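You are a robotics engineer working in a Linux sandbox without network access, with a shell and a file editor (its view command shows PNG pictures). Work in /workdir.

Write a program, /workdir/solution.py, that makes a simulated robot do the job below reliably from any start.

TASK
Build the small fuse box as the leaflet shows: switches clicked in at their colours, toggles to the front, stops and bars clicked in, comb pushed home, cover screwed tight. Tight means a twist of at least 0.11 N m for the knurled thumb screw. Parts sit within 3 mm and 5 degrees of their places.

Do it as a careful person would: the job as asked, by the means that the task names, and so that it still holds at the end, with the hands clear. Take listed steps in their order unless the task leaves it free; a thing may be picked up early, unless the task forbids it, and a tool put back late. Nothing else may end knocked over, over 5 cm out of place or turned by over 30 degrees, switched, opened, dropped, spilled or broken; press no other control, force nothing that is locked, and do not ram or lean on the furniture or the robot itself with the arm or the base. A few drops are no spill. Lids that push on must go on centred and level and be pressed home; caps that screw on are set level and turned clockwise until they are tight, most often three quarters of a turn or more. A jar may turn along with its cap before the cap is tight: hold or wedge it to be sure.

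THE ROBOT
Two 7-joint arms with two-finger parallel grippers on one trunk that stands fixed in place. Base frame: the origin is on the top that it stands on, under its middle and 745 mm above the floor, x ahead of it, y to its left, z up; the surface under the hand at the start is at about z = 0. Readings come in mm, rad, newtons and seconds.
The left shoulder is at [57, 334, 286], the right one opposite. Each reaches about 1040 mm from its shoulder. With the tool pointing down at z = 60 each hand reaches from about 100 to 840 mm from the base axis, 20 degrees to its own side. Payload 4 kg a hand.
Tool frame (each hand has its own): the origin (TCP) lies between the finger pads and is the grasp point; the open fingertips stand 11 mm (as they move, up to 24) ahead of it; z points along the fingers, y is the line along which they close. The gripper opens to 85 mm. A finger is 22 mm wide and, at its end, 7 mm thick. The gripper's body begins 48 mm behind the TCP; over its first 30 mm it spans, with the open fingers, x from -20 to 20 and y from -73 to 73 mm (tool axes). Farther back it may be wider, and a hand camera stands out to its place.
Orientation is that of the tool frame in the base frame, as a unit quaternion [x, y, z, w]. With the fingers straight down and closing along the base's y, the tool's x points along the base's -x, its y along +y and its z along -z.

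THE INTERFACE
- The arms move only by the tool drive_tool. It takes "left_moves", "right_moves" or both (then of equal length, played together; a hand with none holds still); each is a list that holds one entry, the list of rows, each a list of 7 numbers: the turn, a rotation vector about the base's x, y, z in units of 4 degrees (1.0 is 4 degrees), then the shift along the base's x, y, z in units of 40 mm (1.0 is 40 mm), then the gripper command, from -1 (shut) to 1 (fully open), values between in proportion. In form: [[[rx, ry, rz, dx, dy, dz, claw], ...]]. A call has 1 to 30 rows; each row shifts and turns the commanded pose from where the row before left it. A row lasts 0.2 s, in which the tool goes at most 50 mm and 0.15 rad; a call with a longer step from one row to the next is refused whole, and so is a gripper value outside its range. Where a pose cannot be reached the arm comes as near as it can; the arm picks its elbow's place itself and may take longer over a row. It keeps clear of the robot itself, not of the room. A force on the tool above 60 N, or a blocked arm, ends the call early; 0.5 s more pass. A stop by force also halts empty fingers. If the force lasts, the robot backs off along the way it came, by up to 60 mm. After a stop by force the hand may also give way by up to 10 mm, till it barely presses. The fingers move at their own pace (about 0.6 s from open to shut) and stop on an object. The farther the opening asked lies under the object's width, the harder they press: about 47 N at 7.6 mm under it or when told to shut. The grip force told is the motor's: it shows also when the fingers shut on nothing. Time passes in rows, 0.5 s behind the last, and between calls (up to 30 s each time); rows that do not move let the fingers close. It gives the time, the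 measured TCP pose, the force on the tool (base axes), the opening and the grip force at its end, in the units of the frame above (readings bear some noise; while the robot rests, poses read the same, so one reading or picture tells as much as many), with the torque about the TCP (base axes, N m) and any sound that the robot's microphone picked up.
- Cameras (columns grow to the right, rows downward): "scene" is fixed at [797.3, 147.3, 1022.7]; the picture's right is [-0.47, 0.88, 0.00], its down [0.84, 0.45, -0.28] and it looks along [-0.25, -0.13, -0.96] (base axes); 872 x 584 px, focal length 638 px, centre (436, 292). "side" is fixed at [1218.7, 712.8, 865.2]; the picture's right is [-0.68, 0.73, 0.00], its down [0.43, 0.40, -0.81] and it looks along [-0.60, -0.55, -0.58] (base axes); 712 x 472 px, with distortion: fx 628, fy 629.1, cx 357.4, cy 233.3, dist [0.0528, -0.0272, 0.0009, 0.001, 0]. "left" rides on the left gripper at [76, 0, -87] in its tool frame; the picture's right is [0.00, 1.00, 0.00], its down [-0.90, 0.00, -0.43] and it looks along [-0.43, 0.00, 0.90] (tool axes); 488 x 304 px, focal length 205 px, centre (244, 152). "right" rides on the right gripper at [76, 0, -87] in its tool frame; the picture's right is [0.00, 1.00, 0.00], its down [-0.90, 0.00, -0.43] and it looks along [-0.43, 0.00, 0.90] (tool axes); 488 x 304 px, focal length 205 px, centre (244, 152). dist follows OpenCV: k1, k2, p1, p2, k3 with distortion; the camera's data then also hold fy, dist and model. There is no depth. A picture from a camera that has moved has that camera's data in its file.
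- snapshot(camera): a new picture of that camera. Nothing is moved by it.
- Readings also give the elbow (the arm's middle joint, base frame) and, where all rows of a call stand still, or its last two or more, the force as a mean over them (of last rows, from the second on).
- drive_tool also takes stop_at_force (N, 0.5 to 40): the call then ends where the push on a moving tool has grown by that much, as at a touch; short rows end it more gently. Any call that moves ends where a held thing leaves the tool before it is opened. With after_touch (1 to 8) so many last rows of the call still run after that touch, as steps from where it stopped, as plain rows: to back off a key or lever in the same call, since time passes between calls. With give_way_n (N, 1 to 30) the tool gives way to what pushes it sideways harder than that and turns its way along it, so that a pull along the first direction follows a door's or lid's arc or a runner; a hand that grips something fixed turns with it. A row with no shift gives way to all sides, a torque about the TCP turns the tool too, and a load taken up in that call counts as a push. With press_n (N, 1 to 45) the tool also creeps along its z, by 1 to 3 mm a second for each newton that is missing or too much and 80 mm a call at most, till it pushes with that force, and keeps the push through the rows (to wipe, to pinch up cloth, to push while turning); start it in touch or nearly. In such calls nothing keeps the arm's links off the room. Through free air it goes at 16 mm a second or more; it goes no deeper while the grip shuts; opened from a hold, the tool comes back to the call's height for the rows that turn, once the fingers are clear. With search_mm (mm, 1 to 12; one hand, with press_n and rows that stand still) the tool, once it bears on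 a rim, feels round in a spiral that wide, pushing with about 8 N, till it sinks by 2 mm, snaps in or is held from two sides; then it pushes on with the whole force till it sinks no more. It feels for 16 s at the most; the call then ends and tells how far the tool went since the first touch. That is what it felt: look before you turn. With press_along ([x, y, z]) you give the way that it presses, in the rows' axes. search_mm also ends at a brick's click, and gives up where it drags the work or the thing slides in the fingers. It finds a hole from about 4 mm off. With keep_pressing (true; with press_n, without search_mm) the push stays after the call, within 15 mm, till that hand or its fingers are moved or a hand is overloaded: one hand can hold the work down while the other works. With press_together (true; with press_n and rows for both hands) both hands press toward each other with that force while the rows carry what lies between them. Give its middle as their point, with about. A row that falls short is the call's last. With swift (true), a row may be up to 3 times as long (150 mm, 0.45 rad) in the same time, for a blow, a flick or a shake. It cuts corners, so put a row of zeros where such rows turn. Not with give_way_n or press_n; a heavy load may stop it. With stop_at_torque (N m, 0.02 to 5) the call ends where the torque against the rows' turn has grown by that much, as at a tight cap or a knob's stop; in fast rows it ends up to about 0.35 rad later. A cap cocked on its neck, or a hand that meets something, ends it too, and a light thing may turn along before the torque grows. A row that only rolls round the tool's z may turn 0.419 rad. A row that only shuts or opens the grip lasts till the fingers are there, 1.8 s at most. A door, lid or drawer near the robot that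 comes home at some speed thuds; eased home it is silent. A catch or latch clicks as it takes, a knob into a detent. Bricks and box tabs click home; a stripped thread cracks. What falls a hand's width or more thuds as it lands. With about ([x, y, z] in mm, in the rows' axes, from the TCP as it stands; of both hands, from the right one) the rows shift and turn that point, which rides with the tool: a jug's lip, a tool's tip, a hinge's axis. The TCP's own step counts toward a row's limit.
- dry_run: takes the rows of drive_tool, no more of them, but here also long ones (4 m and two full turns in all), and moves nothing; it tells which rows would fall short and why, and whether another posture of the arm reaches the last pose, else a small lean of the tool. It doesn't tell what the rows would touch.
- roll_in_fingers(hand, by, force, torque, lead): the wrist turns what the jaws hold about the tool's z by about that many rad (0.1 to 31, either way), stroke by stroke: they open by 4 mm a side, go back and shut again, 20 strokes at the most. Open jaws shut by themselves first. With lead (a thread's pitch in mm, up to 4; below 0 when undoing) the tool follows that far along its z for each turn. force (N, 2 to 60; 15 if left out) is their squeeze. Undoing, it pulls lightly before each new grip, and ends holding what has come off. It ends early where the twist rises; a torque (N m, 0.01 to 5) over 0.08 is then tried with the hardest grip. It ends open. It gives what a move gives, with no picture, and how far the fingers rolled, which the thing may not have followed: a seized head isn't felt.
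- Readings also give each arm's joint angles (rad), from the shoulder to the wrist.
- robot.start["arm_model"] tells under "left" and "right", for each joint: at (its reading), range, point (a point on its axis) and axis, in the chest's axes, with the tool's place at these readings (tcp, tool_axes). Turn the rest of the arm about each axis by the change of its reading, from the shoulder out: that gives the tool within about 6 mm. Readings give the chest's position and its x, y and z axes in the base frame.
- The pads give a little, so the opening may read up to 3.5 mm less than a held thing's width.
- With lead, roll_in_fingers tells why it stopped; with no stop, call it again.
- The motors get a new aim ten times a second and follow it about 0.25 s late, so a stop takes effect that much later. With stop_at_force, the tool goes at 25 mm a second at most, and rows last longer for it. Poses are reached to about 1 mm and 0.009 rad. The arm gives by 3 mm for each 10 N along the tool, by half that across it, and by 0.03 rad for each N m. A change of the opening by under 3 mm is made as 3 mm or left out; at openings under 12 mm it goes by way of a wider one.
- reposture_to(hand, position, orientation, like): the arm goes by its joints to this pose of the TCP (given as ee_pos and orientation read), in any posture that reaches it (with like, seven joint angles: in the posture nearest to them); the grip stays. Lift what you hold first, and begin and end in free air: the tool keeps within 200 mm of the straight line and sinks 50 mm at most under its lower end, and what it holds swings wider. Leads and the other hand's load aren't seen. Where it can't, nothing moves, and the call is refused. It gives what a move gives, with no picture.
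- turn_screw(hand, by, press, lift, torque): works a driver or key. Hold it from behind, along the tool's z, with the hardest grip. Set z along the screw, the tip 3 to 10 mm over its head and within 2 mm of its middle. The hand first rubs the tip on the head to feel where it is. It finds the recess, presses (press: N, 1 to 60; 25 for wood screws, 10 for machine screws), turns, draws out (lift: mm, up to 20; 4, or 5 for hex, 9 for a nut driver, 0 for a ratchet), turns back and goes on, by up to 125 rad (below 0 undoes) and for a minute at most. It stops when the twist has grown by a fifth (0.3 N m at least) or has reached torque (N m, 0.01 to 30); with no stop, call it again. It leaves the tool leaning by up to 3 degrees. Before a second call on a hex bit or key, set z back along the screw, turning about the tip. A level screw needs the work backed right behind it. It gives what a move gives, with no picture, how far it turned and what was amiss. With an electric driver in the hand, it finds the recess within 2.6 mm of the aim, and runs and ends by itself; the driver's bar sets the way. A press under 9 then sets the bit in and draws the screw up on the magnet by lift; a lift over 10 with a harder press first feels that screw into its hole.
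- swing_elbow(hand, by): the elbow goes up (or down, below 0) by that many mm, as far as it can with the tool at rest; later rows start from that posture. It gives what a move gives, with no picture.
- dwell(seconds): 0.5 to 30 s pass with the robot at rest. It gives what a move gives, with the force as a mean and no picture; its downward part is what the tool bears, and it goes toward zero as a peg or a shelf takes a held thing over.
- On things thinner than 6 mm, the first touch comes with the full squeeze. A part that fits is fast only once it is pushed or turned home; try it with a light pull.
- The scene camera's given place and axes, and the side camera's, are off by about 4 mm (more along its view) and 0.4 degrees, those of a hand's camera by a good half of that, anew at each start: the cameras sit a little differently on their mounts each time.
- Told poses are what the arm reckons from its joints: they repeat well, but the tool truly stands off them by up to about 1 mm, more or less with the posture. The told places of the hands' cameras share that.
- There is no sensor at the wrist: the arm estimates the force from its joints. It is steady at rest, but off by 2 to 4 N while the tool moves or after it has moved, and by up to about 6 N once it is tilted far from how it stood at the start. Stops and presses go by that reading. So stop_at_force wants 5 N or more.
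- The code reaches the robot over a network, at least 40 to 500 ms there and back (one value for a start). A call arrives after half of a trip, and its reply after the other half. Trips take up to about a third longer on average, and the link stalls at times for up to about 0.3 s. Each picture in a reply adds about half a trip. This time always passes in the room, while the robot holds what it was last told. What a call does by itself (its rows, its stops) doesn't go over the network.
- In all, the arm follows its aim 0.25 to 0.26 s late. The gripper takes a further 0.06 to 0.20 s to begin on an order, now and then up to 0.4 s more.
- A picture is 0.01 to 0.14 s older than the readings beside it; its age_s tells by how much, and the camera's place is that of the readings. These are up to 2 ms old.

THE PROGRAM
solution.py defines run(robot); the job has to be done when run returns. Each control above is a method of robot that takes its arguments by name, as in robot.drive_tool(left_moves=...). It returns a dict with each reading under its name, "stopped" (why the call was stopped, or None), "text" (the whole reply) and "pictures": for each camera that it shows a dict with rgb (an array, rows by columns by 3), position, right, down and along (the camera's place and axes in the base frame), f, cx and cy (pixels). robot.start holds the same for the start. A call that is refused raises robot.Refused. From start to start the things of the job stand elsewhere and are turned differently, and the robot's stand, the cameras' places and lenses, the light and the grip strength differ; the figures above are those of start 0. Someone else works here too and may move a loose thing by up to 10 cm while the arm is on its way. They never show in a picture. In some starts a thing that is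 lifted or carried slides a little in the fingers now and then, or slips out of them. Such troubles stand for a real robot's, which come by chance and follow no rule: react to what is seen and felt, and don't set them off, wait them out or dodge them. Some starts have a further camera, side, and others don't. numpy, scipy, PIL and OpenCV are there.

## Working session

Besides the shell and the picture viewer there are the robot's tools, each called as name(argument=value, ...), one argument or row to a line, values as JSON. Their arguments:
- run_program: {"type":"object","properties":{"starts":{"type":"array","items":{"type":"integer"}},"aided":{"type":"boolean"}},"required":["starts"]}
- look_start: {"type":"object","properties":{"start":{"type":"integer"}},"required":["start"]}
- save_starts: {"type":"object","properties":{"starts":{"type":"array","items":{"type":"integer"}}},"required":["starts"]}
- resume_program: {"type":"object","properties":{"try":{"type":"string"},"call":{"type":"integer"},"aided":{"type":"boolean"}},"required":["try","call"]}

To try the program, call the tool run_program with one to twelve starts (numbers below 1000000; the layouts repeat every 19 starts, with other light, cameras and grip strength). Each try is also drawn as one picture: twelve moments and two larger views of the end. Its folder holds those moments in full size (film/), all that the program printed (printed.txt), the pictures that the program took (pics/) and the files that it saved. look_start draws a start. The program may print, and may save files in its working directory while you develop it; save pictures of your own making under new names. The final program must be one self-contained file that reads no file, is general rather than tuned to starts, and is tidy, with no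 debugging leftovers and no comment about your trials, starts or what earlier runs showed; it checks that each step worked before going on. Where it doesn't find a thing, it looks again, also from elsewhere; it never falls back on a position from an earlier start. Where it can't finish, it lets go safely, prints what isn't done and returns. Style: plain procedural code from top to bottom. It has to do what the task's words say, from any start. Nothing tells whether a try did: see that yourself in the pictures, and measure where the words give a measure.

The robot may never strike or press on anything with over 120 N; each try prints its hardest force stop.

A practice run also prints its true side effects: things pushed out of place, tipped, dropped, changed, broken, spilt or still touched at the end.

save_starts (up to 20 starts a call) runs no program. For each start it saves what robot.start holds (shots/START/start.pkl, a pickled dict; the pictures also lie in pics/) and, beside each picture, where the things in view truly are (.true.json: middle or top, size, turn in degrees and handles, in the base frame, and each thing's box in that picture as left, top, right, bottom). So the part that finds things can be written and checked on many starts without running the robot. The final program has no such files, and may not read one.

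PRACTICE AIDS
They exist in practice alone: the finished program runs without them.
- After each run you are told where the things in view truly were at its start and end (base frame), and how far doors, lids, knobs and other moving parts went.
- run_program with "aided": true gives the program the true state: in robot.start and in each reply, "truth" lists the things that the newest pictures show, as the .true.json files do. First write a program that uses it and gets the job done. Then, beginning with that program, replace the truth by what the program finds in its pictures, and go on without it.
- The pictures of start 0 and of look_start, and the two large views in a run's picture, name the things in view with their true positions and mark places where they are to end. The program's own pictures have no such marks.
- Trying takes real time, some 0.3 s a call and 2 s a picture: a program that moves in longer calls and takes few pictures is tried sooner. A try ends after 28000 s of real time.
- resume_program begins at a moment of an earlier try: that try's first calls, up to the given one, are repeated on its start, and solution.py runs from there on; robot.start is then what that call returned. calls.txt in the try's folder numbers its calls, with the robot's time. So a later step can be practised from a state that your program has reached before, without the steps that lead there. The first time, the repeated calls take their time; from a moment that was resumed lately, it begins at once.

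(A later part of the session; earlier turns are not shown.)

```bash
cd /workdir && cat src/50_planning.py src/60_handling.py src/70_job.py
```

```text
# ---------------------------------------------------------------- planning

LIFT = 115.0
ROOMS = ((16, 5, 0.0), (9, 2, 0.4), (6, 0, 1.5))  # spare opening, margin round the fingers, cost


def hover(pose, height=LIFT):
    return shift(z=height) @ pose


@cache
def hand_outline(width):
    return np.r_[outline_points(shape_of(gripper_blocks(min(width, OPEN))), 3.5), WRIST_OUTLINE]


def grounds_for(thing):
    """Height maps of what stands round a thing, one for each margin."""
    return [height_map(surroundings(thing), margin) for _, margin, _ in ROOMS]


def room_for(pose, width, grounds):
    """How much wider than the thing the fingers can open at this tool pose, and what that tightness costs."""
    for (spare, _, cost), ground in zip(ROOMS, grounds):
        if all(clearance(ground, apply(pose, hand_outline(round(wide)))) > 0.2 for wide in (width, width + spare)):
            return spare, cost
    return 0, np.inf


def effort(pose, width, grounds):
    """What it costs each hand to hold a thing at this tool pose; infinite where it can't."""
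    lean = np.degrees(np.arccos(np.clip(-pose[2, 2], -1, 1)))
    if lean > 62 or abs(pose[2, 1]) > 0.3:
        return np.full(2, np.inf)
    strains = np.array([max(posture_for(hand, place)[1] for place in (pose, hover(pose))) for hand in HANDS])
    return strains + lean / 40 + (room_for(pose, width, grounds)[1] if strains.min() < np.inf else 0)


def efforts(kind, pose, grounds, seating=False):
    """The efforts of all grips on a thing at this pose, for each hand."""
    return np.array([effort(pose @ grip.pose, grip.width, grounds) if grip.seats or not seating else [np.inf] * 2
                     for grip in kind.grips])


def seats_for(kind, seat):
    """The ways in which a thing fits its seat on the base."""
    return [seat @ about_z(angle) for angle in range(0, 360, kind.period)]


def seating_efforts(kind, seat, grounds):
    exact = grounds[-1:] * len(ROOMS)
    return np.min([efforts(kind, state.base.pose @ way, exact, True) for way in seats_for(kind, seat)], axis=0)


def free_poses(kind, grounds):
    """Poses in which a thing can be put down on free parts of the mat."""
    room = cv2.distanceTransform(np.uint8(np.abs(grounds[0] - MAT_TOP) < 0.6), cv2.DIST_L2, 3)
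    poses = []
    for _ in range(9):
        place = cv2.minMaxLoc(room)[3]
        cv2.circle(room, place, 70, 0, -1)
        spot_pose = placed(state.bench, [*(place - MAP_ORIGIN), MAT_TOP])
        poses += [spot_pose @ about_z(angle) @ rest @ shift(*-kind.middle)
                  for angle in range(0, 360, 45) for rest in kind.rests]
    return [pose for pose in poses if np.abs(height_at(grounds[0], apply(pose, kind.outline)) - MAT_TOP).max() < 0.6]


def detours(kind, seat, grounds):
    """Poses to put a thing down in, the efforts of the grips there, and what remains to do from each."""
    poses, seating = free_poses(kind, grounds), seating_efforts(kind, seat, grounds)
    table = np.array([efforts(kind, pose, grounds) for pose in poses]).reshape(-1, *seating.shape)
    risk, onward = np.array([2.0 if pose[2, 2] > 0.9 else 3.0 for pose in poses]), seating
    for _ in range(3):
        remaining = (table + onward).min(axis=(1, 2), initial=np.inf) + risk
        onward = np.minimum(seating, (table + remaining[:, None, None]).min(axis=0, initial=np.inf))
    return poses, onward, remaining


def choose_grip(thing, seat):
    """The best way to take a thing up on its way to its seat: cost, hand and grip."""
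    kind, grounds = thing.kind, grounds_for(thing)
    gaps = [[gap_between(tool(hand), hover(thing.pose @ grip.pose)) for hand in HANDS] for grip in kind.grips]
    here = efforts(kind, thing.pose, grounds) + np.minimum(np.array(gaps) @ [0.004, 0.004], 0.5)
    here += [0.4 * is_parked(hand) for hand in HANDS]
    costs = here + seating_efforts(kind, seat, grounds)
    if costs.min() > 3.4 and here.min() < np.inf:
        costs = here + detours(kind, seat, grounds)[1]
    grip, hand = np.unravel_index(costs.argmin(), costs.shape)
    return costs.min(), HANDS[hand], kind.grips[grip]


def choose_seat(hand, seat):
    """Of the ways in which the held thing fits its seat, the best that the hand can reach; None if there is none."""
    thing, ways = state.held, seats_for(state.held.kind, seat)
    grounds, poses = grounds_for(thing), [state.base.pose @ way @ inverse(thing.hold) for way in ways]
    costs = [effort(pose, thing.grip.width, grounds)[HANDS.index(hand)] + 0.002 * gap_between(pose, tool(hand))[1]
             for pose in poses]
    slid, turned = gap_between(inverse(thing.hold), thing.grip.pose)
    log("  seat costs", np.array(costs), "slid", slid, turned)  #DBG
    return ways[np.argmin(costs)] if min(costs) < np.inf and thing.grip.seats and slid < 8 and turned < 10 else None


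def choose_rest(hand, seat):
    """Where to put the held thing down so as to take it up better; None if there is nowhere."""
    thing, grounds = state.held, grounds_for(state.held)
    poses, _, remaining = detours(thing.kind, seat, grounds)
    costs = [effort(pose @ inverse(thing.hold), thing.grip.width, grounds)[HANDS.index(hand)] + min(rest, 30)
             for pose, rest in zip(poses, remaining)]
    return poses[np.argmin(costs)] if min(costs, default=np.inf) < np.inf else None


def way_room(hand, poses, ground, outline):
    """How far the hand stays over everything while it goes by its joints from pose to pose."""
    postures = [posture_for(hand, pose)[0] for pose in poses]
    if any(angles is None for angles in postures):
        return -np.inf
    return min(clearance(ground, apply(chain(hand, start + (end - start) * part)[0], outline))
               for start, end in zip(postures, postures[1:]) for part in np.linspace(0.05, 0.95, 16))


def plan_way(hand, goal):
    """Poses to pass by the joints, from straight over the tool's place to straight over the goal."""
    start, ground, outline = tool(hand), height_map(surroundings(), 8), hand_outline(round(state.width[hand]))
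    if state.held:
        outline = np.r_[hand_outline(round(opening(hand))), apply(state.held.hold, state.held.kind.outline)]
    best = (-np.inf, [start, goal])
    for height in range(100, 420, 30):
        first, last = [raised(pose, max(pose[2, 3], height)) for pose in (start, goal)]
        first, last = [high if posture_for(hand, high)[1] < 2 else low for high, low in zip((first, last), best[1][::len(best[1]) - 1])]
        middle = shift(*(first[:3, 3] + last[:3, 3]) / 2)
        for stops in ([], [placed(first, middle[:3, 3])], [placed(last, middle[:3, 3])], [placed(first, last[:3, 3])],
                      [placed(last, first[:3, 3])]):
            if all(posture_for(hand, pose)[1] < 2 for pose in stops):
                room = way_room(hand, [first, *stops, last], ground, outline)
                best = max(best, (room, [first, *stops, last]), key=lambda pair: pair[0])
                if room > 15:
                    return best[1]
    log("  TIGHT WAY", best[0])  #DBG
    return best[1]


def parking(hand):
    side = 1 if hand == "left" else -1
    return shift(*state.arms[hand].shoulder[:2]) @ about_z(35 * side) @ shift(480, 0, 380) @ about_z(90 * side) @ POINT_DOWN


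def is_parked(hand):
    return gap_between(tool(hand), parking(hand))[0] < 30


def views_of(hand, target, count):
    """Tool poses, well apart, from which a hand's camera looks down at the target."""
    ground, views = height_map(surroundings(), 15), []
    for aside in (0, 70):
        aim = target + aside * unit((state.arms[hand].shoulder - target) * [1, 1, 0])
        for lean in (0, 20):
            away = about_z(heading(target - state.arms[hand].shoulder)) @ about_y(-lean)
            for angle in range(0, 360, 15):
                pose = away @ about_z(angle) @ POINT_DOWN
                pose = placed(pose, aim - apply(pose @ state.lens, [0, 0, 290]))
                if clearance(ground, apply(pose, hand_outline(OPEN))) > 20:
                    views.append((posture_for(hand, pose)[1] + aside / 200 + lean / 60, pose))
    views, chosen = [view for view in views if view[0] < 2], []
    while views and len(chosen) < count:
        chosen.append(min(views, key=lambda view: view[0] - sum(
            np.sqrt(gap_between(view[1], pose)[1] / 90) for pose in chosen))[1])
    return chosen
# ---------------------------------------------------------------- handling

DOWN = np.array([0.0, 0.0, -1.0])


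def travel(hand, goal, alone=True):
    """Bring a hand over everything to a pose in free air, with the other arm out of its way."""
    if alone:
        park(other(hand))
    distance, angle = gap_between(tool(hand), goal)
    state.aim[hand] = tool(hand)
    if distance > 30 or angle > 12:
        first, *stops = plan_way(hand, goal)
        if first[2, 3] > tool(hand)[2, 3] + 2:
            move(hand, first, step=25)
        for pose in stops:
            reposture(hand, pose, posture_for(hand, pose)[0])
    return gap_between(tool(hand), hover(goal, tool(hand)[2, 3] - goal[2, 3]))[0] < 35 and settle(hand, goal, step=25)


def park(hand):
    if not is_parked(hand):
        travel(hand, parking(hand), alone=False)


def lower(hand, goal):
    """Go gently to a goal among other things. False where the hand meets something on the way."""
    state.aim[hand] = tool(hand)
    return not move(hand, goal, stop_at_force=10)["stopped"]


def rise(hand, height):
    """Straight up to this height, gently at first."""
    start = state.aim[hand]
    gentle = raised(start, min(height, start[2, 3] + 24))
    return not drive(hand, between(start, gentle, 6) + between(gentle, raised(start, height), 15))["stopped"]


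def survey():
    """With both arms out of the way, check where everything is and search for what isn't there."""
    for hand in HANDS:
        park(hand)
    picture = look("scene")
    expect(picture, surroundings())
    expect(picture, surroundings(*state.things))
    for thing in state.things:
        if thing.pose is not None:
            pose, share = refine(picture, thing, thing.pose)
            moved = gap_between(pose @ shift(*thing.kind.middle), thing.pose @ shift(*thing.kind.middle))[0]
            if share < 0.6 or likeness(picture, thing.kind, pose) < LEAST_LIKENESS or moved > 6:
                log("  gone", thing.name, share, likeness(picture, thing.kind, pose), moved)  #DBG
                thing.pose = None
    spot_missing(picture)
    log("survey: missing", [thing.name for thing in state.things if thing.pose is None])  #DBG


def search_closely(name):
    """Pass a hand's camera over the mat in search of a thing that the scene camera doesn't show."""
    for x in (-330, 330, -110, 110):
        frame = state.bench @ shift(x, 0, 4)
        hand = min(HANDS, key=lambda hand: np.linalg.norm(state.arms[hand].shoulder - frame[:3, 3]))
        for pose in views_of(hand, frame[:3, 3], 2):
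            missing = [thing for thing in state.things if thing.name == name and thing.pose is None]
            if missing and travel(hand, pose):
                picture = look(hand)
                expect(picture, surroundings())
                spot(picture, missing, (frame, 180, MAT_Y + 30))


def calibrate(hand):
    """Find how a hand's camera sits on its mount, from views of the base from three sides."""
    base, pictures = state.base, []
    for pose in views_of(hand, apply(base.pose, [0, 0, 20]), 3):
        if travel(hand, pose):
            pictures.append(look(hand))
    if len(pictures) < 3:
        return False
    state.mount[hand] = np.eye(4)
    expect(pictures[0], surroundings())
    expect(pictures[0], surroundings(base))
    pose, share = fit(pictures, base.kind.shape, polish(pictures[0], base.kind, base.pose)[1], [6, 6, 0.05, 0.01, 0.01, 3],
                      surroundings(base), [2.5] * 3 + [0.3] * 3, (12, 9, 6, 4, 3, 2, 1.5, 1.5))
    log("calibrated", hand, state.mount[hand][:3, 3], np.degrees(turn_vector(state.mount[hand])), "share", share, "base", pose[:3, 3], heading(pose[:3, 0]))  #DBG
    if share > 0.6:
        base.pose = pose
    return share > 0.6


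def holding(hand, width):
    return width - 5 < opening(hand) < width + 3


def let_go(hand, pose=None):
    """Open the fingers just wide enough and draw the hand up. The thing is then at this pose, or lost."""
    thing, state.held = state.held, None
    spare = room_for(tool(hand), thing.grip.width, grounds_for(thing))[0]
    set_fingers(hand, min(OPEN, thing.grip.width + max(spare, 6)))
    thing.pose = pose
    if pose is not None:
        rise(hand, tool(hand)[2, 3] + LIFT)


def pick_up(hand, thing, grip):
    """From over the thing: look once more from near by, grip it and lift it."""
    grasp, height = thing.pose @ grip.pose, tool(hand)[2, 3]
    spare = room_for(grasp, grip.width, grounds_for(thing))[0]
    set_fingers(hand, min(OPEN, grip.width + spare))
    depth = apply(thing.pose, thing.kind.outline)[:, 2].max() - apply(grasp, hand_outline(round(grip.width)))[:, 2].min()
    settle(hand, raised(grasp, height))
    clear = lower(hand, hover(grasp, depth + 12))
    if clear:
        pose, share = refine(look(hand), thing, thing.pose)
        moved = gap_between(pose @ grip.pose, grasp)
        log("  near", (pose @ grip.pose - grasp)[:3, 3], moved[1], "share", share, "spare", spare)  #DBG
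        clear = share > LEAST_SHARE and moved[0] < 5 and moved[1] < 6
    if clear:
        thing.pose, grasp = pose, pose @ grip.pose
        settle(hand, hover(grasp, depth + 10))
        clear = lower(hand, grasp)
    if clear:
        set_fingers(hand, 0)
        log("  gripped", opening(hand), "F", force(hand), "err", (tool(hand) - grasp)[:3, 3])  #DBG
        clear = holding(hand, grip.width)
        if not clear:
            set_fingers(hand, min(OPEN, grip.width + spare))
    if clear:
        state.held, thing.grip, thing.pose = thing, grip, None
        thing.hold = inverse(grip.pose)
    rise(hand, height)
    return clear


def still_held(hand):
    """Look at the held thing. Gives the picture, or None where the thing is gone from the fingers."""
    picture = look(hand)
    if opening(hand) > 1.5 and check_hold(picture, hand):
        return picture
    return None


def put_down(hand, seat):
    """Set the held thing down on a free part of the mat; from where it falls short, it is searched for later."""
    thing = state.held
    for _ in range(3):
        pose = choose_rest(hand, seat)
        if pose is None:
            break
        goal = pose @ inverse(thing.hold)
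        log("put down at", apply(pose, thing.kind.middle), heading(pose[:3, 0]), "up", pose[2, 2], "tool z", goal[:3, 2] * 90)  #DBG
        if not (travel(hand, hover(goal)) and still_held(hand)):
            break
        if gap_between(pose @ inverse(thing.hold), goal)[1] < 4:
            goal = pose @ inverse(thing.hold)
            settle(hand, hover(goal))
            lower(hand, hover(goal, -1.0))
            if tool(hand)[2, 3] < goal[2, 3] + 4:
                return let_go(hand, pose)
            rise(hand, goal[2, 3] + LIFT)
    if opening(hand) > 1.5:
        lower(hand, hover(tool(hand), -2 * LIFT))
    let_go(hand, tool(hand) @ thing.hold if opening(hand) > 1.5 else None)


def line_up(hand, way):
    """The tool pose that has the held thing in its seat, from one picture of both; None where one isn't seen."""
    picture = still_held(hand)
    if picture and check_base(picture):
        return state.base.pose @ way @ inverse(state.held.hold)
    return None


def bring_over(hand, seat, gap, aside=0.0):
    """Bring the held thing down to this gap over its seat, so far aside along the rail.

    Gives the way it fits and the tool pose that has it seated, or None.
    """
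    for _ in range(3):
        way = choose_seat(hand, seat)
        if way is None:
            break
        planned = state.base.pose @ way @ inverse(state.held.hold)
        goal = line_up(hand, way) if travel(hand, hover(planned)) else None
        if goal is None:
            break
        if max(gap_between(goal, planned)) > 6:
            continue
        offset = shift(*aside * state.base.pose[:3, 0])
        settle(hand, offset @ hover(goal))
        seated = line_up(hand, way) if lower(hand, offset @ hover(goal, gap)) else None
        if seated is not None and max(gap_between(seated, goal)) < 5:
            log("  lined up", (seated - goal)[:3, 3], gap_between(seated, goal)[1])  #DBG
            return way, seated
        rise(hand, goal[2, 3] + LIFT)
    return None, None


def push(hand, way, most, rest):
    """Push on in short steps, giving way to the sides, till something snaps or the force is reached."""
    state.heard.clear()
    trace = []  #DBG
    for _ in range(14):
        felt = force(hand) - rest
        along = -felt @ way
        trace.append(f"{tool(hand)[:3, 3] @ way:.1f}:{along:.0f}")  #DBG
        if along > most or "snap" in "".join(state.heard):
            break
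        if move(hand, shift(*(4 * way + 0.25 * (felt + along * way) * (along > 6))) @ state.aim[hand])["stopped"]:
            break
    log("  push", *trace, state.heard, felt)  #DBG
    move(hand, tool(hand))
    return "snap" in "".join(state.heard)


def build_in(thing, way):
    """From now on the thing counts as a piece of the base."""
    blocks = state.base.kind.blocks + [(way @ pose, *rest) for pose, *rest in thing.kind.blocks]
    state.base.kind = kind_of(blocks, [], 360, 10.0, 4000)
    state.things = [one for one in state.things if one is not thing]


def sits_well(hand, thing, way, tolerance=2.0):
    """Check in a picture that a thing sits in its seat."""
    picture = look(hand)
    thing.pose = state.base.pose @ way
    if not check_base(picture):
        return False
    seated = state.base.pose @ way
    thing.pose, share = fit([picture], thing.kind.shape, seated, [3, 3, 0.5, 1, 1, 4], surroundings(thing),
                            pivot=shift(*thing.kind.middle))
    distance, angle = gap_between(thing.pose, seated)
    log("  sits", (inverse(seated) @ thing.pose)[:3, 3], angle, "share", share)  #DBG
    return share > LEAST_SHARE and distance < tolerance and (angle < 4 or thing.name == "screw")


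def click_in(hand, seat):
    """Press the held switch, stop or bar into its seat till it clicks."""
    thing = state.held
    aside = 0.0 if "bar" in thing.name else 2.5 * (np.sign(seat[0, 3]) if "stop" in thing.name else 1)
    for attempt in range(3):
        way, seated = bring_over(hand, seat, 12, aside)
        if way is None:
            return False
        seated = shift(*0.1 * aside * state.base.pose[:3, 0]) @ seated
        settle(hand, hover(seated, 10))
        rest = force(hand)
        lower(hand, hover(seated, 1))
        log("  down", (tool(hand) - seated)[:3, 3], force(hand) - rest)  #DBG
        clicked = tool(hand)[2, 3] < seated[2, 3] + 4 and push(hand, DOWN, 44 + 4 * attempt, rest)
        log("  after", (tool(hand) - seated)[:3, 3], force(hand) - rest, "w", opening(hand))  #DBG
        if not clicked:
            clicked = not lower(hand, hover(tool(hand), 15)) and opening(hand) > 1.5
        if clicked:
            let_go(hand, state.base.pose @ way)
            sits_well(hand, thing, way)
            build_in(thing, way)
            return True
        rise(hand, seated[2, 3] + LIFT)
    return False


def install(name, seat, fasten):
    """Fetch a thing of this name, by way of the mat where it needs another grip, and fasten it at its seat."""
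    seen, searches = None, 0
    log("=====", name)  #DBG
    for _ in range(30):
        plans = [(*choose_grip(thing, seat), thing) for thing in state.things
                 if thing.name == name and thing.pose is not None and state.base.pose is not None]
        cost, hand, grip, thing = min(plans, key=lambda plan: plan[0], default=(np.inf, None, None, None))
        if cost == np.inf:
            searches += 1
            if searches > 3:
                break
            survey()
            search_closely(name)
            continue
        above = hover(thing.pose @ grip.pose)
        distance, angle = gap_between(tool(hand), above)
        log("plan", hand, "cost", cost, "grip", grip.width, grip.seats, "tool", above[:3, 3], heading(above[:3, 0]), "lean", np.degrees(np.arccos(-above[2, 2] * 0.999999)))  #DBG
        if seen is not thing or distance > 30 or angle > 15:
            seen = thing if travel(hand, above) and locate(hand, thing) else None
            continue
        seen = None
        if pick_up(hand, thing, grip):
            if still_held(hand) and fasten(hand, seat):
                return True
            if state.held:
                put_down(hand, seat)
    return False
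# ---------------------------------------------------------------- the job

def get_ready(robot):
    """Clear the view, find the mat and everything on it, and learn how the cameras sit."""
    take_over(robot)
    state.lens = inverse(tool("left")) @ picture_of(robot.start["pictures"]["left"], "left").told
    state.mount, state.mat_tones, state.held = {camera: np.eye(4) for camera in ("scene", *HANDS)}, {}, None
    names = ["base", *[name for name, _, _ in STEPS], "holder", "holder"]
    state.things = [SimpleNamespace(name=name, kind=KINDS[name], pose=None) for name in names]
    state.base = state.things[0]
    for hand in HANDS:
        reposture(hand, parking(hand), posture_for(hand, parking(hand))[0])
    for _ in range(3):
        picture = look("scene")
        state.bench = find_bench(picture)
        if state.bench is None:
            continue
        for thing in state.things:
            thing.pose = None
        spot_missing(picture, [1e6])
        seen_at = state.base.pose
        if seen_at is not None and all(calibrate(hand) for hand in HANDS[::-1]):
            correction = state.base.pose @ inverse(seen_at)
            state.mount["scene"] = inverse(picture.told) @ correction @ camera_pose(picture)
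            log("scene correction", (state.base.pose - seen_at)[:3, 3])  #DBG
            fit([picture], state.base.kind.shape, state.base.pose, np.full(6, 1e-3), [], [4] * 3 + [0.2] * 3, (3, 2, 1.5))
            state.bench = find_bench(picture)
            for thing in state.things[1:]:
                thing.pose = None
            spot_missing(picture)
            log("ready: missing", [thing.name for thing in state.things if thing.pose is None])  #DBG
            return True
    return False


STEPS = [*[(colour + " switch", shift(x, RAIL_Y, RAIL_TOP - NOTCH), click_in)
           for (colour, _), x in zip(SWITCH_ROW, SWITCH_X)],
         *[("end stop", shift(94.4 * end, RAIL_Y, RAIL_TOP - NOTCH), click_in) for end in (-1, 1)],
         ("blue bar", shift(-POCKET_X, POCKET_Y, PLATE_TOP), click_in),
         ("green bar", shift(POCKET_X, POCKET_Y, PLATE_TOP), click_in),
         ("comb", shift(COMB_X, -58, RIB_TOP), None),
         ("cover", shift(0, 0, PLATE_TOP), None),
         *[("screw", shift(POST_X * end, RAIL_Y, PLATE_TOP + COVER_TOP - 6.8), None) for end in (-1, 1)]]


def run(robot):
    done = 0
    if get_ready(robot):
        while done < 12 and install(*STEPS[done]):
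            done += 1
    for hand in HANDS:
        park(hand)
    print("done", done, state.readings["clock"])
```

```bash
cd /workdir && cat runs/023_start1/log.txt | cut -c1-220 | sed -n '1,400p' | awk 'NR>95' | head -230
```

```text
[225 352]   seat costs [1.7] slid 0.86 0.76
[230 362]   hold [0.2,-0.3,0.4] [0.,0.4,-0.] share 0.73 0.20 like -0.02 w 44.90
[230 362]   base [-0.2,-0.2,0.2] [0.,-0.1,-0.] share 0.85
[235 370]   hold [-0.2,-0.2,0.3] [-0.,0.3,-0.2] share 0.84 0.43 like 0.02 w 44.90
[235 370]   base [0.5,0.6,-0.3] [0.2,-0.,-0.] share 0.84
[235 370]   lined up [-0.2,-0.5,0.] 0.43
[239 374]   down [-0.1,0.1,0.7] [-0.3,0.,1.4]
[244 377]   * drive_tool None ['snap'] 
[244 378]   push -104.9:1 -104.8:9 -104.7:15 -104.7:21 -104.6:24 -103.5:30 ['snap'] [-2.8,3.8,30.]
[245 379]   after [-0.1,-0.1,-0.7] [0.7,0.,1.2] w 44.90
[248 383]   base [-0.6,-0.4,-0.2] [-0.2,0.1,0.] share 0.88
[248 383]   sits [0.1,0.1,0.] 0.15 share 0.78
[248 383] ===== orange switch
[248 383] plan left cost 0.76 grip 45 True tool [350.1,270.,192.5] -90.22 lean 0.08
[253 393]   spot left orange switch [349.5,265.1,46.] 89.82 up 1.00 share 0.96 like 0.46
[253 393] plan left cost 0.27 grip 45 True tool [349.5,269.,192.5] -90.18 lean 0.08
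[259 400]   near [-0.1,-0.1,-0.] 0.08 share 0.96 spare 16
[264 407]   gripped 45.20 F [1.2,0.7,0.6] err [0.4,0.1,-0.3]
[266 410]   hold [0.9,0.2,-0.8] [0.1,-0.5,-0.3] share 0.87 0.88 like 0.24 w 45.20
[266 410]   seat costs [0.6] slid 1.19 0.54
[271 420]   hold [0.1,-0.3,0.5] [-0.1,0.1,-0.] share 0.68 0.15 like -0.05 w 45.20
[271 420]   base [0.1,0.1,0.3] [0.,-0.,-0.] share 0.85
[276 428]   hold [-0.5,0.2,-0.3] [-0.1,-0.,-0.] share 0.77 0.38 like 0.03 w 45.20
[276 428]   base [0.8,0.6,-0.] [0.2,-0.1,-0.] share 0.81
[276 428]   lined up [-0.1,-0.1,-0.2] 0.13
[280 432]   down [-0.2,-0.2,0.8] [0.7,-1.1,0.6]
[283 434]   * drive_tool None ['snap'] 
[283 435]   push -103.9:1 -103.7:8 -103.5:13 -102.6:19 ['snap'] [-1.3,1.9,18.9]
[284 435]   after [-0.1,0.1,-0.5] [1.2,-1.7,2.2] w 45.20
[287 440]   base [-0.9,-0.7,0.] [-0.2,0.1,0.1] share 0.86
[287 440]   sits [0.2,0.,-0.] 0.52 share 0.74
[287 440] ===== purple switch
[287 440] plan left cost 0.62 grip 45 True tool [350.,220.,192.5] -90.19 lean 0.08
[292 450]   spot left purple switch [349.9,215.,46.] 89.72 up 1.00 share 0.95 like 0.48
[292 450] plan left cost 0.12 grip 45 True tool [349.9,219.,192.5] -90.28 lean 0.08
[298 458]   near [-0.6,-0.2,0.] 0.14 share 0.95 spare 16
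[303 464]   gripped 44.90 F [1.2,0.7,-0.2] err [0.1,-0.3,0.1]
[305 467]   hold [-0.,0.3,-0.1] [-0.,-0.5,0.2] share 0.89 0.89 like 0.24 w 44.90
[305 467]   seat costs [1.7] slid 0.30 0.56
[310 476]   hold [0.5,-0.1,-0.1] [-0.1,0.1,-0.1] share 0.76 0.22 like -0.11 w 44.90
[310 476]   base [-0.1,0.2,0.1] [0.,-0.,-0.] share 0.83
[315 485]   hold [-0.6,-0.4,0.] [-0.1,0.3,0.1] share 0.85 0.33 like -0.02 w 44.90
[315 485]   base [0.7,0.3,0.1] [0.1,0.,0.] share 0.77
[315 485]   lined up [-0.,-0.5,0.1] 0.32
[319 489]   down [0.2,-0.1,0.8] [-0.3,1.3,0.4]
[324 492]   * drive_tool None ['snap'] 
[324 493]   push -104.4:0 -104.3:7 -104.2:14 -104.2:20 -104.0:27 -103.1:32 ['snap'] [-2.6,2.3,31.5]
[325 494]   after [0.3,0.,-0.5] [-1.2,0.4,1.2] w 44.90
[328 498]   base [-0.5,-0.1,-0.1] [-0.2,-0.,0.] share 0.84
[328 498]   sits [-0.1,0.,0.] 0.23 share 0.78
[328 498] ===== purple switch
[328 498] plan left cost 0.82 grip 45 True tool [350.2,320.2,192.5] -90.13 lean 0.08
[333 509]   spot left purple switch [349.6,315.1,46.] 89.68 up 1.00 share 0.96 like 0.49
[333 509] plan left cost 0.33 grip 45 True tool [349.6,319.1,192.5] -90.32 lean 0.08
[339 516]   near [-0.4,-0.2,0.] 0.19 share 0.93 spare 16
[344 522]   gripped 44.90 F [2.7,0.9,-0.8] err [-0.6,0.,-0.1]
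[345 522]   * drive_tool stopped in row 6 (left hand): the held thing left the tool; the commanded pose is now the  [] 
[346 524] put down at [402.,192.,46.] 89.89 up 1.00 tool z [-0.,0.,-90.]
[357 537] survey: missing ['holder', 'holder']
[357 537] plan left cost 1.33 grip 45 True tool [339.2,320.7,192.5] -90.05 lean 0.08
[360 544]   spot left purple switch [338.7,315.6,46.] 89.96 up 1.00 share 1.00 like 0.48
[360 544] plan left cost 0.44 grip 45 True tool [338.7,319.6,192.5] -90.04 lean 0.09
[365 550]   near [-0.3,-0.2,-0.] 0.19 share 0.97 spare 16
[370 556]   gripped 44.90 F [1.5,1.6,0.3] err [-0.5,0.4,-0.1]
[372 559]   hold [1.3,0.4,-0.7] [0.1,0.,0.2] share 0.90 0.89 like 0.33 w 44.90
[372 559]   seat costs [0.6] slid 1.53 0.24
[373 559]   * reposture_to stopped (left hand): the held thing left the tool; the commanded pose is now the measured  ['thud'] 
[373 565] put down at [402.,192.,46.] -135.11 up 1.00 tool z [0.1,-0.1,-90.]
[381 583] survey: missing ['holder', 'holder']
[381 583] plan left cost 0.90 grip 45 True tool [421.3,130.9,192.5] -40.32 lean 0.08
[386 593]   spot left purple switch [424.2,127.8,46.] 139.65 up 1.00 share 0.94 like 0.49
[386 593] plan left cost 0.01 grip 45 True tool [421.2,130.4,192.5] -40.35 lean 0.08
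[392 600]   near [-0.4,-0.2,-0.1] 0.15 share 0.93 spare 16
[395 604]   gripped 44.90 F [1.4,0.5,-0.9] err [-0.3,-0.1,0.2]
[397 607]   hold [0.6,-0.,-0.1] [-0.2,-0.6,0.3] share 0.87 0.43 like 0.27 w 44.90
[397 607]   seat costs [1.6] slid 0.58 0.70
[402 614]   hold [0.3,-0.3,-0.8] [-0.1,0.1,0.2] share 0.74 0.17 like -0.16 w 44.90
[402 614]   base [-0.1,-0.4,0.] [0.,-0.,-0.] share 0.85
[407 622]   hold [-0.6,0.2,0.7] [0.1,0.1,-0.] share 0.91 0.40 like -0.13 w 44.90
[407 622]   base [0.7,0.6,-0.1] [0.2,-0.,-0.] share 0.80
[407 622]   lined up [-0.1,-0.,0.6] 0.28
[411 627]   down [-0.3,0.3,1.5] [0.8,-0.4,0.2]
[414 628]   * drive_tool None ['snap'] 
[414 629]   push -104.8:0 -104.4:6 -104.2:13 -103.2:18 ['snap'] [-2.8,3.4,18.5]
[415 630]   after [0.1,-0.1,-0.1] [2.,-1.,0.8] w 44.90
[418 634]   base [-0.9,-0.5,0.2] [-0.2,0.,0.1] share 0.87
[418 634]   sits [0.2,0.2,-0.] 0.22 share 0.79
[418 634] ===== end stop
[418 634] plan left cost 0.50 grip 48 True tool [496.4,316.1,162.5] 0.44 lean 0.08
[423 641]   spot left end stop [487.8,314.6,26.] 179.67 up 1.00 share 0.97 like 0.56
[423 641] plan left cost 0.01 grip 48 True tool [495.8,314.5,162.5] -0.33 lean 0.08
[429 648]   near [-0.2,-0.5,-0.1] 0.24 share 0.96 spare 16
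[433 654]   gripped 47.90 F [1.1,0.7,0.1] err [-0.4,-0.6,-0.1]
[435 656]   hold [0.5,-0.2,0.6] [0.,-1.2,0.1] share 1.00 0.82 like 0.40 w 47.90
[435 656]   seat costs [inf,inf] slid 0.82 1.21
[435 656] put down at [402.,192.,26.] 134.89 up 1.00 tool z [1.3,-1.4,-90.]
[440 663]   hold [0.2,0.4,-0.5] [-0.1,-0.3,-0.1] share 0.99 0.64 like 0.47 w 47.90
[446 676] plan left cost 0.01 grip 48 True tool [407.6,186.3,162.5] -45.11 lean 0.08
[448 676]   spot left end stop [403.3,191.9,26.] 134.68 up 1.00 share 0.97 like 0.54
[448 676] plan left cost 0.01 grip 48 True tool [409.,186.2,162.5] -45.32 lean 0.08
[452 682]   near [-0.7,-0.2,-0.] 0.14 share 1.00 spare 16
[457 688]   gripped 47.90 F [1.1,0.6,-0.3] err [-0.5,0.,0.4]
[459 691]   hold [1.,0.1,0.5] [0.,-1.7,-0.1] share 0.99 0.98 like 0.44 w 47.90
[459 691]   seat costs [inf,inf] slid 1.11 1.67
[459 691] put down at [402.,192.,26.] 134.89 up 1.00 tool z [1.8,-1.9,-90.]
[463 696]   hold [0.4,0.1,-0.4] [-0.,-0.1,-0.1] share 0.99 0.59 like 0.48 w 47.90
[468 708] plan left cost 0.02 grip 48 True tool [407.6,186.3,162.5] -45.11 lean 0.08
[472 710]   spot left end stop [402.4,191.7,26.] 134.46 up 1.00 share 0.93 like 0.53
[472 710] plan left cost 0.01 grip 48 True tool [408.,186.,162.5] -45.54 lean 0.08
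[478 718]   near [-0.3,0.4,-0.] 0.10 share 0.99 spare 16
[483 723]   gripped 47.90 F [1.5,0.3,-0.3] err [-0.4,-0.3,0.2]
[485 726]   hold [0.3,0.2,-0.] [-0.1,-1.2,0.1] share 0.98 0.69 like 0.47 w 47.90
[485 726]   seat costs [1.6,inf] slid 0.37 1.19
[490 733]   hold [0.2,-0.1,1.2] [0.1,-0.6,-0.] share 0.91 0.47 like 0.27 w 47.90
[490 733]   base [0.6,-0.1,-0.6] [-0.,-0.1,0.] share 0.80
[495 741]   hold [1.3,0.3,-1.7] [-0.1,-2.3,-0.1] share 0.63 0.25 like 0.21 w 47.90
[495 741]   base [0.1,0.6,0.6] [0.1,-0.,-0.] share 0.70
[495 741]   lined up [-1.3,-0.3,-1.2] 2.31
[499 747]   down [-0.,-0.3,1.7] [-0.5,2.,3.8]
[501 748]   * drive_tool None ['snap'] 
[501 748]   push -74.7:4 -74.4:9 -73.8:12 ['snap'] [-2.4,3.3,12.1]
[502 749]   after [-0.,-0.,0.3] [0.5,1.5,-0.3] w 47.90
[505 753]   base [0.6,-0.4,-0.4] [-0.1,0.,0.] share 0.85
[505 753]   sits [-0.1,0.,-0.] 0.38 share 0.74
[505 753] ===== end stop
[505 753] plan left cost 0.50 grip 48 True tool [454.5,315.3,162.5] 0.51 lean 0.08
[510 760]   spot left end stop [445.9,314.6,26.] 179.71 up 1.00 share 0.96 like 0.55
[510 760] plan left cost 0.01 grip 48 True tool [453.9,314.6,162.5] -0.29 lean 0.08
[516 768]   near [-0.4,-0.4,-0.] 0.28 share 0.92 spare 16
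[521 773]   gripped 47.90 F [0.7,-0.7,-1.2] err [0.2,0.7,0.3]
[523 776]   hold [-0.4,-0.1,0.4] [0.1,-0.6,-0.1] share 1.00 0.67 like 0.39 w 47.90
[523 776]   seat costs [inf,1.9] slid 0.54 0.65
[528 786]   hold [0.5,0.5,0.] [-0.2,-0.4,0.1] share 0.92 0.88 like 0.36 w 47.90
[528 786]   base [-0.2,-0.1,0.6] [0.1,0.1,-0.1] share 0.81
[533 795]   hold [0.3,0.2,-0.] [-0.1,-1.1,0.] share 0.68 0.15 like 0.23 w 47.90
[533 795]   base [0.3,0.4,0.1] [0.1,-0.,-0.] share 0.79
[533 795]   lined up [-0.1,-0.4,0.1] 1.10
[537 800]   down [0.2,0.3,1.6] [1.4,1.5,-0.6]
[539 800]   * drive_tool None ['snap'] 
[539 801]   push -75.9:-1 -74.8:5 -73.6:10 ['snap'] [-0.4,3.,9.6]
[540 802]   after [-0.,-0.1,-0.7] [0.5,-1.2,-2.7] w 47.90
[543 806]   base [-0.6,-0.5,-0.3] [-0.1,0.,0.] share 0.86
[543 806]   sits [-0.,-0.3,-0.] 0.29 share 0.66
[543 806] ===== blue bar
[543 806] plan left cost 0.90 grip 7.80 True tool [556.,155.4,161.6] -89.96 lean 0.08
[548 813]   spot left blue bar [554.2,154.9,19.8] 89.80 up 1.00 share 1.00 like 0.24
[548 813] plan left cost 0.41 grip 7.80 True tool [554.2,154.9,161.6] -90.20 lean 0.08
[554 822]   near [-0.4,-0.2,-0.] 0.23 share 0.95 spare 16
[559 826]   gripped 7.90 F [1.3,-0.6,-0.3] err [-0.,0.4,-0.5]
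[561 829]   hold [-0.,0.4,0.6] [-0.,-1.,0.2] share 0.92 0.91 like 0.20 w 7.90
[561 829]   seat costs [1.7,0.6] slid 0.76 1.00
[566 836]   hold [0.2,-0.2,-0.2] [0.1,-0.4,-0.2] share 0.91 0.65 like 0.09 w 7.90
[566 836]   base [0.1,-0.2,-0.] [-0.,-0.,0.1] share 0.84
[571 844]   hold [-1.,0.5,-0.6] [-0.1,9.8,0.1] share 0.68 0.85 like 0.08 w 7.90
[571 844]   base [0.7,0.1,0.1] [0.1,-0.1,-0.1] share 0.78
[572 849]   seat costs [2.4,1.7] slid 1.07 8.47
[575 851]   hold [7.1,0.,-3.5] [0.,-25.2,0.] share 0.84 0.90 like 0.11 w 7.90
[575 851]   base [-0.5,-0.2,-0.5] [-0.1,0.1,-0.] share 0.84
[575 851]   seat costs [inf,inf] slid 7.77 16.72
[575 851] put down at [422.,212.,19.8] 89.89 up 1.00 tool z [0.,-25.9,-86.2]
[580 859]   hold [-6.5,-0.3,7.8] [0.1,20.7,0.1] share 0.84 0.94 like 0.19 w 7.90
[580 859] put down at [480.,172.,19.8] -45.11 up 1.00 tool z [4.6,-4.3,-89.8]
[585 876]   hold [-0.2,-0.,2.6] [0.1,0.2,0.] share 0.91 0.78 like 0.15 w 7.90
[591 888] plan left cost 0.44 grip 7.80 True tool [480.,172.,161.6] 134.89 lean 0.08
[595 891]   spot left blue bar [479.5,173.6,19.8] 135.41 up 1.00 share 0.98 like 0.28
[595 891] plan left cost 0.41 grip 7.80 True tool [479.5,173.6,161.6] 135.41 lean 0.08
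[601 899]   near [-0.6,-0.4,-0.] 0.11 share 0.99 spare 16
[606 904]   gripped 7.90 F [2.3,-1.,-0.8] err [-0.5,0.5,0.1]
[607 904]   * drive_tool stopped in row 10 (left hand): the held thing left the tool; the commanded pose is now the [] 
[608 906] put down at [422.,212.,19.8] 89.89 up 1.00 tool z [-0.,0.,-90.]
[617 925] survey: missing ['holder', 'holder']
[617 925] plan left cost 5.55 grip 80 False tool [506.5,200.3,142.3] -141.70 lean 45.00
[622 935]   spot left blue bar [494.8,201.8,16.] 127.40 up -0.00 share 0.93 like 0.53
[622 935] plan left cost 4.69 grip 80 False tool [500.7,206.4,142.3] -142.60 lean 45.00
[628 945]   near [-0.3,-0.1,-0.] 0.96 share 0.72 spare 16
[633 950]   gripped 0.00 F [1.2,0.9,10.2] err [1.8,0.3,5.5]
[635 954] plan left cost 4.66 grip 80 False tool [500.5,206.3,142.3] -141.64 lean 45.00
[639 958]   spot left blue bar [485.6,170.4,16.] 113.87 up -0.00 share 0.68 like 0.31
[639 958] plan left cost 4.85 grip 80 False tool [492.2,173.4,142.4] -156.13 lean 38.00
[644 963]   spot left blue bar [491.6,157.2,16.] 113.64 up -0.00 share 0.98 like 0.50
[644 963] plan left cost 4.71 grip 80 False tool [498.2,160.1,142.4] -156.35 lean 38.00
[648 970]   near [-0.3,-0.3,-0.1] 0.26 share 0.96 spare 16
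[651 974]   gripped 79.90 F [2.2,0.3,-1.] err [0.3,-0.2,0.9]
[653 977]   hold [0.2,-0.1,-0.2] [0.1,3.1,-0.1] share 0.98 0.83 like 0.47 w 79.90
[653 977]   seat costs [inf,inf] slid 0.30 3.15
[653 977] put down at [507.,321.,16.] 179.89 up 0.00 tool z [-0.3,-51.4,-73.9]
[658 983]   hold [-1.,0.,1.] [-0.,0.9,0.1] share 0.94 0.63 like 0.54 w 79.90
[664 996] plan left cost 4.68 grip 80 False tool [507.,328.2,142.4] -90.11 lean 38.00
[668 999]   spot left blue bar [506.6,322.8,16.] -179.97 up -0.00 share 0.84 like 0.59
[668 999] plan left cost 4.66 grip 80 False tool [506.6,330.1,142.4] -89.97 lean 38.00
[674 1008]   near [-0.3,-0.5,-0.1] 0.05 share 0.97 spare 16
[677 1012]   gripped 79.90 F [0.1,0.7,-1.4] err [-0.5,-0.1,0.8]
[679 1015]   hold [-0.1,-0.1,-0.] [0.1,3.9,-0.2] share 0.96 0.64 like 0.55 w 79.90
[679 1015]   seat costs [inf,inf] slid 0.17 3.89
[679 1015] put down at [507.,321.,16.] 179.89 up 0.00 tool z [-0.3,-50.5,-74.5]
[683 1019]   hold [0.2,-0.1,-0.5] [-0.,0.7,0.1] share 0.94 0.50 like 0.55 w 79.90
[689 1031] plan left cost 4.68 grip 80 False tool [507.,328.2,142.4] -90.11 lean 38.00
[693 1035]   spot left blue bar [507.,322.8,16.] 179.44 up -0.00 share 0.98 like 0.58
[693 1035] plan left cost 4.66 grip 80 False tool [507.,330.1,142.4] -90.56 lean 38.00
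[699 1044]   near [-0.4,-0.5,-0.1] 0.68 share 0.91 spare 16
[704 1049]   gripped 79.90 F [1.6,1.5,-0.8] err [-0.2,0.3,-0.2]
[706 1052]   hold [-1.,0.3,1.3] [-0.2,2.1,0.1] share 0.92 0.75 like 0.57 w 79.90
[706 1052]   seat costs [inf,inf] slid 1.66 2.12
[706 1052] put down at [507.,321.,16.] 179.89 up 0.00 tool z [0.2,-52.8,-72.9]
[710 1056]   hold [0.6,0.3,-0.9] [-0.2,0.7,0.1] share 1.00 0.63 like 0.57 w 79.90
[715 1068] plan left cost 4.67 grip 80 False tool [507.,328.2,142.4] -90.11 lean 38.00
[719 1071]   spot left blue bar [507.1,321.6,16.] 179.86 up -0.00 share 0.83 like 0.59
[719 1071] plan left cost 4.66 grip 80 False tool [507.2,328.9,142.4] -90.14 lean 38.00
[725 1080]   near [-0.3,-0.4,-0.1] 0.09 share 0.99 spare 16
[730 1086]   gripped 79.90 F [-0.3,1.4,-1.9] err [-0.2,-0.3,0.3]
[732 1089]   hold [0.1,-0.1,-0.5] [-0.1,3.3,0.1] share 0.98 0.63 like 0.55 w 79.90
[732 1089]   seat costs [inf,inf] slid 0.54 3.35
[732 1089] put down at [507.,321.,16.] 179.89 up 0.00 tool z [-0.,-51.2,-74.]
[736 1093]   hold [-0.1,0.2,0.1] [-0.1,1.,0.1] share 0.92 0.62 like 0.55 w 79.90
[742 1105] plan left cost 4.68 grip 80 False tool [507.,328.2,142.4] -90.11 lean 38.00
[746 1108]   spot left blue bar [506.7,322.8,16.] -179.98 up -0.00 share 0.86 like 0.60
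[746 1108] plan left cost 4.66 grip 80 False tool [506.7,330.,142.4] -89.98 lean 38.00
[752 1117]   near [0.3,-0.6,-0.1] 0.35 share 0.93 spare 16
[755 1121]   gripped 79.90 F [-0.5,1.1,-0.5] err [0.5,-0.,0.4]
[757 1124]   hold [-0.1,-0.1,-0.] [0.3,3.4,-0.6] share 0.96 0.79 like 0.55 w 79.90
[757 1124]   seat costs [inf,inf] slid 0.13 3.48
[757 1124] put down at [507.,321.,16.] 179.89 up 0.00 tool z [-0.5,-51.1,-74.1]
[761 1128]   hold [0.1,-0.1,-0.5] [0.1,1.3,-0.2] share 0.94 0.66 like 0.54 w 79.90
[767 1140] plan left cost 4.68 grip 80 False tool [507.,328.2,142.4] -90.11 lean 38.00
[770 1143]   spot left blue bar [505.9,322.1,16.] 179.24 up -0.00 share 1.00 like 0.58
[770 1143] plan left cost 4.66 grip 80 False tool [506.,329.4,142.4] -90.76 lean 38.00
[776 1152]   near [-0.3,-0.5,-0.1] 0.40 share 0.99 spare 16
[781 1158]   gripped 79.90 F [-0.6,0.1,-2.9] err [-1.,-0.2,-0.3]
[783 1160]   hold [0.8,0.,-1.] [-0.2,3.3,0.4] share 0.97 0.67 like 0.54 w 79.90
[783 1160]   seat costs [inf,inf] slid 1.26 3.36
```

```bash
cd /workdir && cat dev/V.py && cat dev/D.py && cat dev/L.py && cat build.py && ls runs/023_start3 && ls runs/023_start3/pics | tail -5 && head -5 runs/023_start3/calls.txt | cut -c1-300
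```

```text
"""offline vision helpers on the data runs"""
from D import *
import time
NAME={'fuse box base':'base','busbar comb':'comb','fuse box cover':'cover','main switch':'red switch','earth trip':'dark switch','orange breaker':'orange switch','yellow breaker':'yellow switch','purple breaker':'purple switch','rail end stop':'end stop','neutral bar':'blue bar','earth bar':'green bar','knurled thumb screw':'screw'}
DATA=sorted(glob.glob('/workdir/runs/02[12]_start*'),key=lambda d:int(d.split('start')[-1]))
def num(d): return int(d.split('start')[-1])
def reset(s=0):
    take_over(SimpleNamespace(start=pickle.load(open(f'/workdir/shots/{s}/start.pkl','rb'))))
    state.mount={c:np.eye(4) for c in ('scene','side','left','right')}; state.mat_tones={}
    st=state.robot.start;c=st['pictures']['left']
    state.cam_in_tool=inverse(tool('left'))@pose_of(Rotation.from_matrix(np.c_[c['right'],c['down'],c['along']]).as_matrix(),c['position'])
def pic(f,width=85):
    for h,sg in(('left',1),('right',-1)):
        state.readings[h+'_joint angles']=posture_for(h,shift(*state.arms[h].shoulder[:2])@about_z(sg*35)@shift(480,0,380)@about_z(sg*90)@POINT_DOWN)[0]
    c=loadpic(f);cam=f.replace('.png','').split('_')[-1]
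    p=picture_of(c,cam);p.file=f;p.raw=c['rgb']
    if cam in HANDS: p.hand=[(shape_of(gripper_blocks(width,'mask')),p.told@inverse(state.cam_in_tool))]
    return p
def truth(s):
    T=json.load(open(f'/workdir/shots/{s}/pics/000_scene.true.json'))['things']
    ms=[t for t in T if t['name']=='main switch'][0]
    M=shift(*ms['centre'][:2],0)@about_z(ms['yaw']-90)@shift(-467,-175)
    W=[(NAME[t['name']],shift(*t['centre'][:2],t['foot_top_z'][0])@about_z(t['yaw'])) for t in T if t['tilt']<3]
    W+=[('holder',M@shift(560,y,9)) for y in(-285,-230)]
    return W,M@shift(442.5,-66,5)@about_z(90)@shift(6.2,-7.9),T
def items(W): return [(KINDS[k].shape,p) for k,p in W]
def overlay(p,W,s=2,others=[]):
    im=cv2.resize(p.raw,None,fx=s,fy=s,interpolation=cv2.INTER_CUBIC)
    for i,(k,q) in enumerate(W):
        for u,v in visible_edges(p,KINDS[k].shape,q,items(W[:i]+W[i+1:])+others)[1]: im[int(v*s),int(u*s)]=(0,255,0);im[int(v*s),int(u*s)-1]=(255,0,255)
    return im
ALL=['base','cover','comb']+[c+' switch' for c,_ in SWITCH_ROW]+['end stop']*2+['blue bar','green bar']+['screw','holder']*2
def mk():
    state.things=[SimpleNamespace(name=n,kind=KINDS[n],pose=None,dbg=(0,0)) for n in ALL];state.base=state.things[0]
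def WW(): return [(t.name,t.pose) for t in state.things if t.pose is not None]
def report(T,B):
    out=[]
    for t in state.things:
        if t.pose is None: out.append(t.name+' MISSING');continue
        m=middle_of(t)
        c=[(np.hypot(*(np.array(x['centre'][:2])-m[:2])),i) for i,x in enumerate(T) if NAME[x['name']]==t.name]
        if t.name in('holder',): continue
        e,i=min(c);x=T[i];tilt=np.degrees(np.arccos(np.clip(t.pose[2,2],-1,1)))
        per=180 if 'bar' in t.name or 'stop' in t.name else 360
        dy=(heading(t.pose[:3,0])-x['yaw']+per/2)%per-per/2 if t.name!='screw' and x['tilt']<5 else 0
        if t.name=='screw' and 20<e<100: continue
        if e>22 or abs(dy)>10 or abs(min(tilt,180-tilt)-x['tilt'])>20: out.append(f'{t.name} e={e:.0f} dy={dy:.0f} tilt={tilt:.0f}/{x["tilt"]} {np.round(t.dbg,2)}')
    return out[:4]
"""offline helpers"""
from L import *
from PIL import Image
def loadpic(f):
    f=f.replace('.png','')
    c=json.load(open(f+'.json'));c={k:(np.array(v) if isinstance(v,list) else v) for k,v in c.items()}
    c['rgb']=np.array(Image.open(f+'.png').convert('RGB'));c['file']=f;return c
def proj0(c,P):
    d=np.asarray(P)-c['position'];z=d@c['along']
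    return np.stack([c['cx']+c['f']*(d@c['right'])/z,c['cy']+c['f']*(d@c['down'])/z],-1)
def ortho(c,T,ext,s=4,grid=10,gamma=1):
    """plane z=0 of frame T, ext=(x0,x1,y0,y1); image x right, y up"""
    xs=np.arange(ext[0],ext[1],1/s);ys=np.arange(ext[3],ext[2],-1/s)
    X,Y=np.meshgrid(xs,ys);uv=proj0(c,apply(T,np.stack([X,Y,0*X],-1))).astype(np.float32)-0.5
    im=cv2.remap(c['rgb'],uv[...,0],uv[...,1],cv2.INTER_CUBIC)
    im=(255*(im/255.)**gamma).astype(np.uint8)
    for x in range(int(np.ceil(ext[0]/grid))*grid,int(ext[1]),grid):
        u=int(round((x-ext[0])*s));im[::4,min(u,im.shape[1]-1)]=(0,255,255) if x%(5*grid) else (255,0,255)
        if x%(2*grid)==0: cv2.putText(im,str(x),(u+1,10),0,0.35,(255,0,0),1)
    for y in range(int(np.ceil(ext[2]/grid))*grid,int(ext[3]),grid):
        v=int(round((ext[3]-y)*s));im[min(v,im.shape[0]-1),::4]=(0,255,255) if y%(5*grid) else (255,0,255)
        if y%(2*grid)==0: cv2.putText(im,str(y),(0,v-1),0,0.35,(255,0,0),1)
    return im
def show(ims,cols=2,out='/workdir/pics/v.png'):
    h=max(i.shape[0] for i in ims);w=max(i.shape[1] for i in ims)
    M=np.zeros((h*((len(ims)+cols-1)//cols),w*min(cols,len(ims)),3),np.uint8)
    for k,i in enumerate(ims): M[(k//cols)*h:(k//cols)*h+i.shape[0],(k%cols)*w:(k%cols)*w+i.shape[1]]=i
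    Image.fromarray(M).save(out)
def pics(run,cam): return sorted(glob.glob(glob.glob(f'/workdir/runs/{run:03d}_*')[0]+f'/pics/*_{cam}.png'))
"""loads all src files into one namespace, with dev helpers"""
import glob,os,pickle,sys,json
for _f in sorted(glob.glob('/workdir/src/*.py')):
    exec(compile(open(_f).read(),_f,'exec'),globals())
np.set_printoptions(precision=2, suppress=True, linewidth=170)
def hp(yaw,tilt=0,p=(0,0,0),roll=0): return shift(*p)@about_z(yaw)@about_y(-tilt)@about_x(roll)@POINT_DOWN
def brief(h, tag=''):
    S=state.readings
    extra = [l[:200] for l in S['text'].split('\n') if not l.startswith(('left', 'right', 'chest', 'clock', 'truth'))]
    print(tag, f't={S["clock"]}', tool(h)[:3,3], 'err',tool(h)[:3,3]-state.aim[h][:3,3], 'F', force(h), 'T', S[h+'_ft_torque'], 'w', S[h+'_grip_width'], S[h+'_finger_force'], extra)
def dlook(h,target,dist,yaw,tilt,safe=170,roll=0):
    R=hp(yaw,tilt,roll=roll)
    p=np.array(target)-dist*R[:3,:3]@[-0.25,0,0.968]-R[:3,:3]@[76,0,-87]
    T=placed(R,p); a=state.aim[h]
    move(h,raised(a,max(safe,a[2,3])),raised(T,max(safe,p[2])),T)
    e=tool(h)[:3,3]-p
    print('look',h,p.round(),'err',e,np.degrees(turn_vector(tool(h)@inverse(T))))
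    return command('snapshot',camera=h)
def tr(*names):
    for t in state.readings.get('truth') or []:
        if any(n in t['name'] for n in names): print('   T',t['name'],t['centre'],t['yaw'],t['tilt'],{k:v for k,v in t.items() if k not in('name','centre','size','yaw','tilt','box','foot_top_z')} or '')
def snap(c='scene'): return command('snapshot',camera=c)
def carry(h,T,safe=170,**k):
    a=state.aim[h]; move(h,raised(a,max(safe,a[2,3])),raised(T,max(safe,T[2,3])),**k); settle(h,T)
def short(h,tag=''):
    S=state.readings
    extra = [l[:160] for l in S['text'].split('\n') if not l.startswith(('left_', 'right_', 'chest', 'clock', 'truth')) and 'joints allow' not in l]
    print(tag, tool(h)[:3,3], 'e',(tool(h)[:3,3]-state.aim[h][:3,3]).round(1), 'F', force(h), 'w', S[h+'_grip_width'], extra or '')
def xpush(h,way,most=50,fb=0.25,tag='',n=12,back=True):
    start=state.aim[h]; f0=force(h); way=np.array(way,float); log=[]
    for i in range(n):
        f=force(h)-f0; along=-f@way; side=f+along*way
        move(h,shift(*(way*5+fb*side))@state.aim[h])
        f=force(h)-f0
        log.append(f'{(tool(h)[:3,3]-start[:3,3]).round(1)}{f.round()}')
        heard=[l for l in state.readings['text'].split('\n') if 'heard' in l or 'stopped' in l]
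        if heard or -f@way>most: break
    print(tag,' '.join(log),heard,'aim',state.aim[h][:3,3]-start[:3,3],'T',state.readings[h+'_ft_torque'])
    if back: move(h,tool(h))
"""concatenates src/*.py into solution.py; 'final' strips the debug lines"""
import glob,sys,re
final='final' in sys.argv
parts=[open(f).read().strip('\n') for f in sorted(glob.glob('/workdir/src/*.py'))]
text=parts[0]+'\n\n'+'\n\n\n'.join(parts[1:])+'\n'
if final:
    out=[]
    for l in text.split('\n'):
        if '#DBG' in l:
            rest=l.split('#DBG',1)[1]
            if rest.strip(): out.append(rest)
        else: out.append(l)
    text='\n'.join(out)
open('/workdir/solution.py','w').write(text)
print(len(text.split('\n')),'lines')
calls.txt
film
film.png
log.txt
pics
printed.txt
solution.py
506_left.png
510_scene.json
510_scene.png
515_left.json
515_left.png
1 3.9 s reposture_to
2 7.5 s reposture_to
3 7.8 s snapshot
4 22.4 s reposture_to
5 23.4 s drive_tool
```

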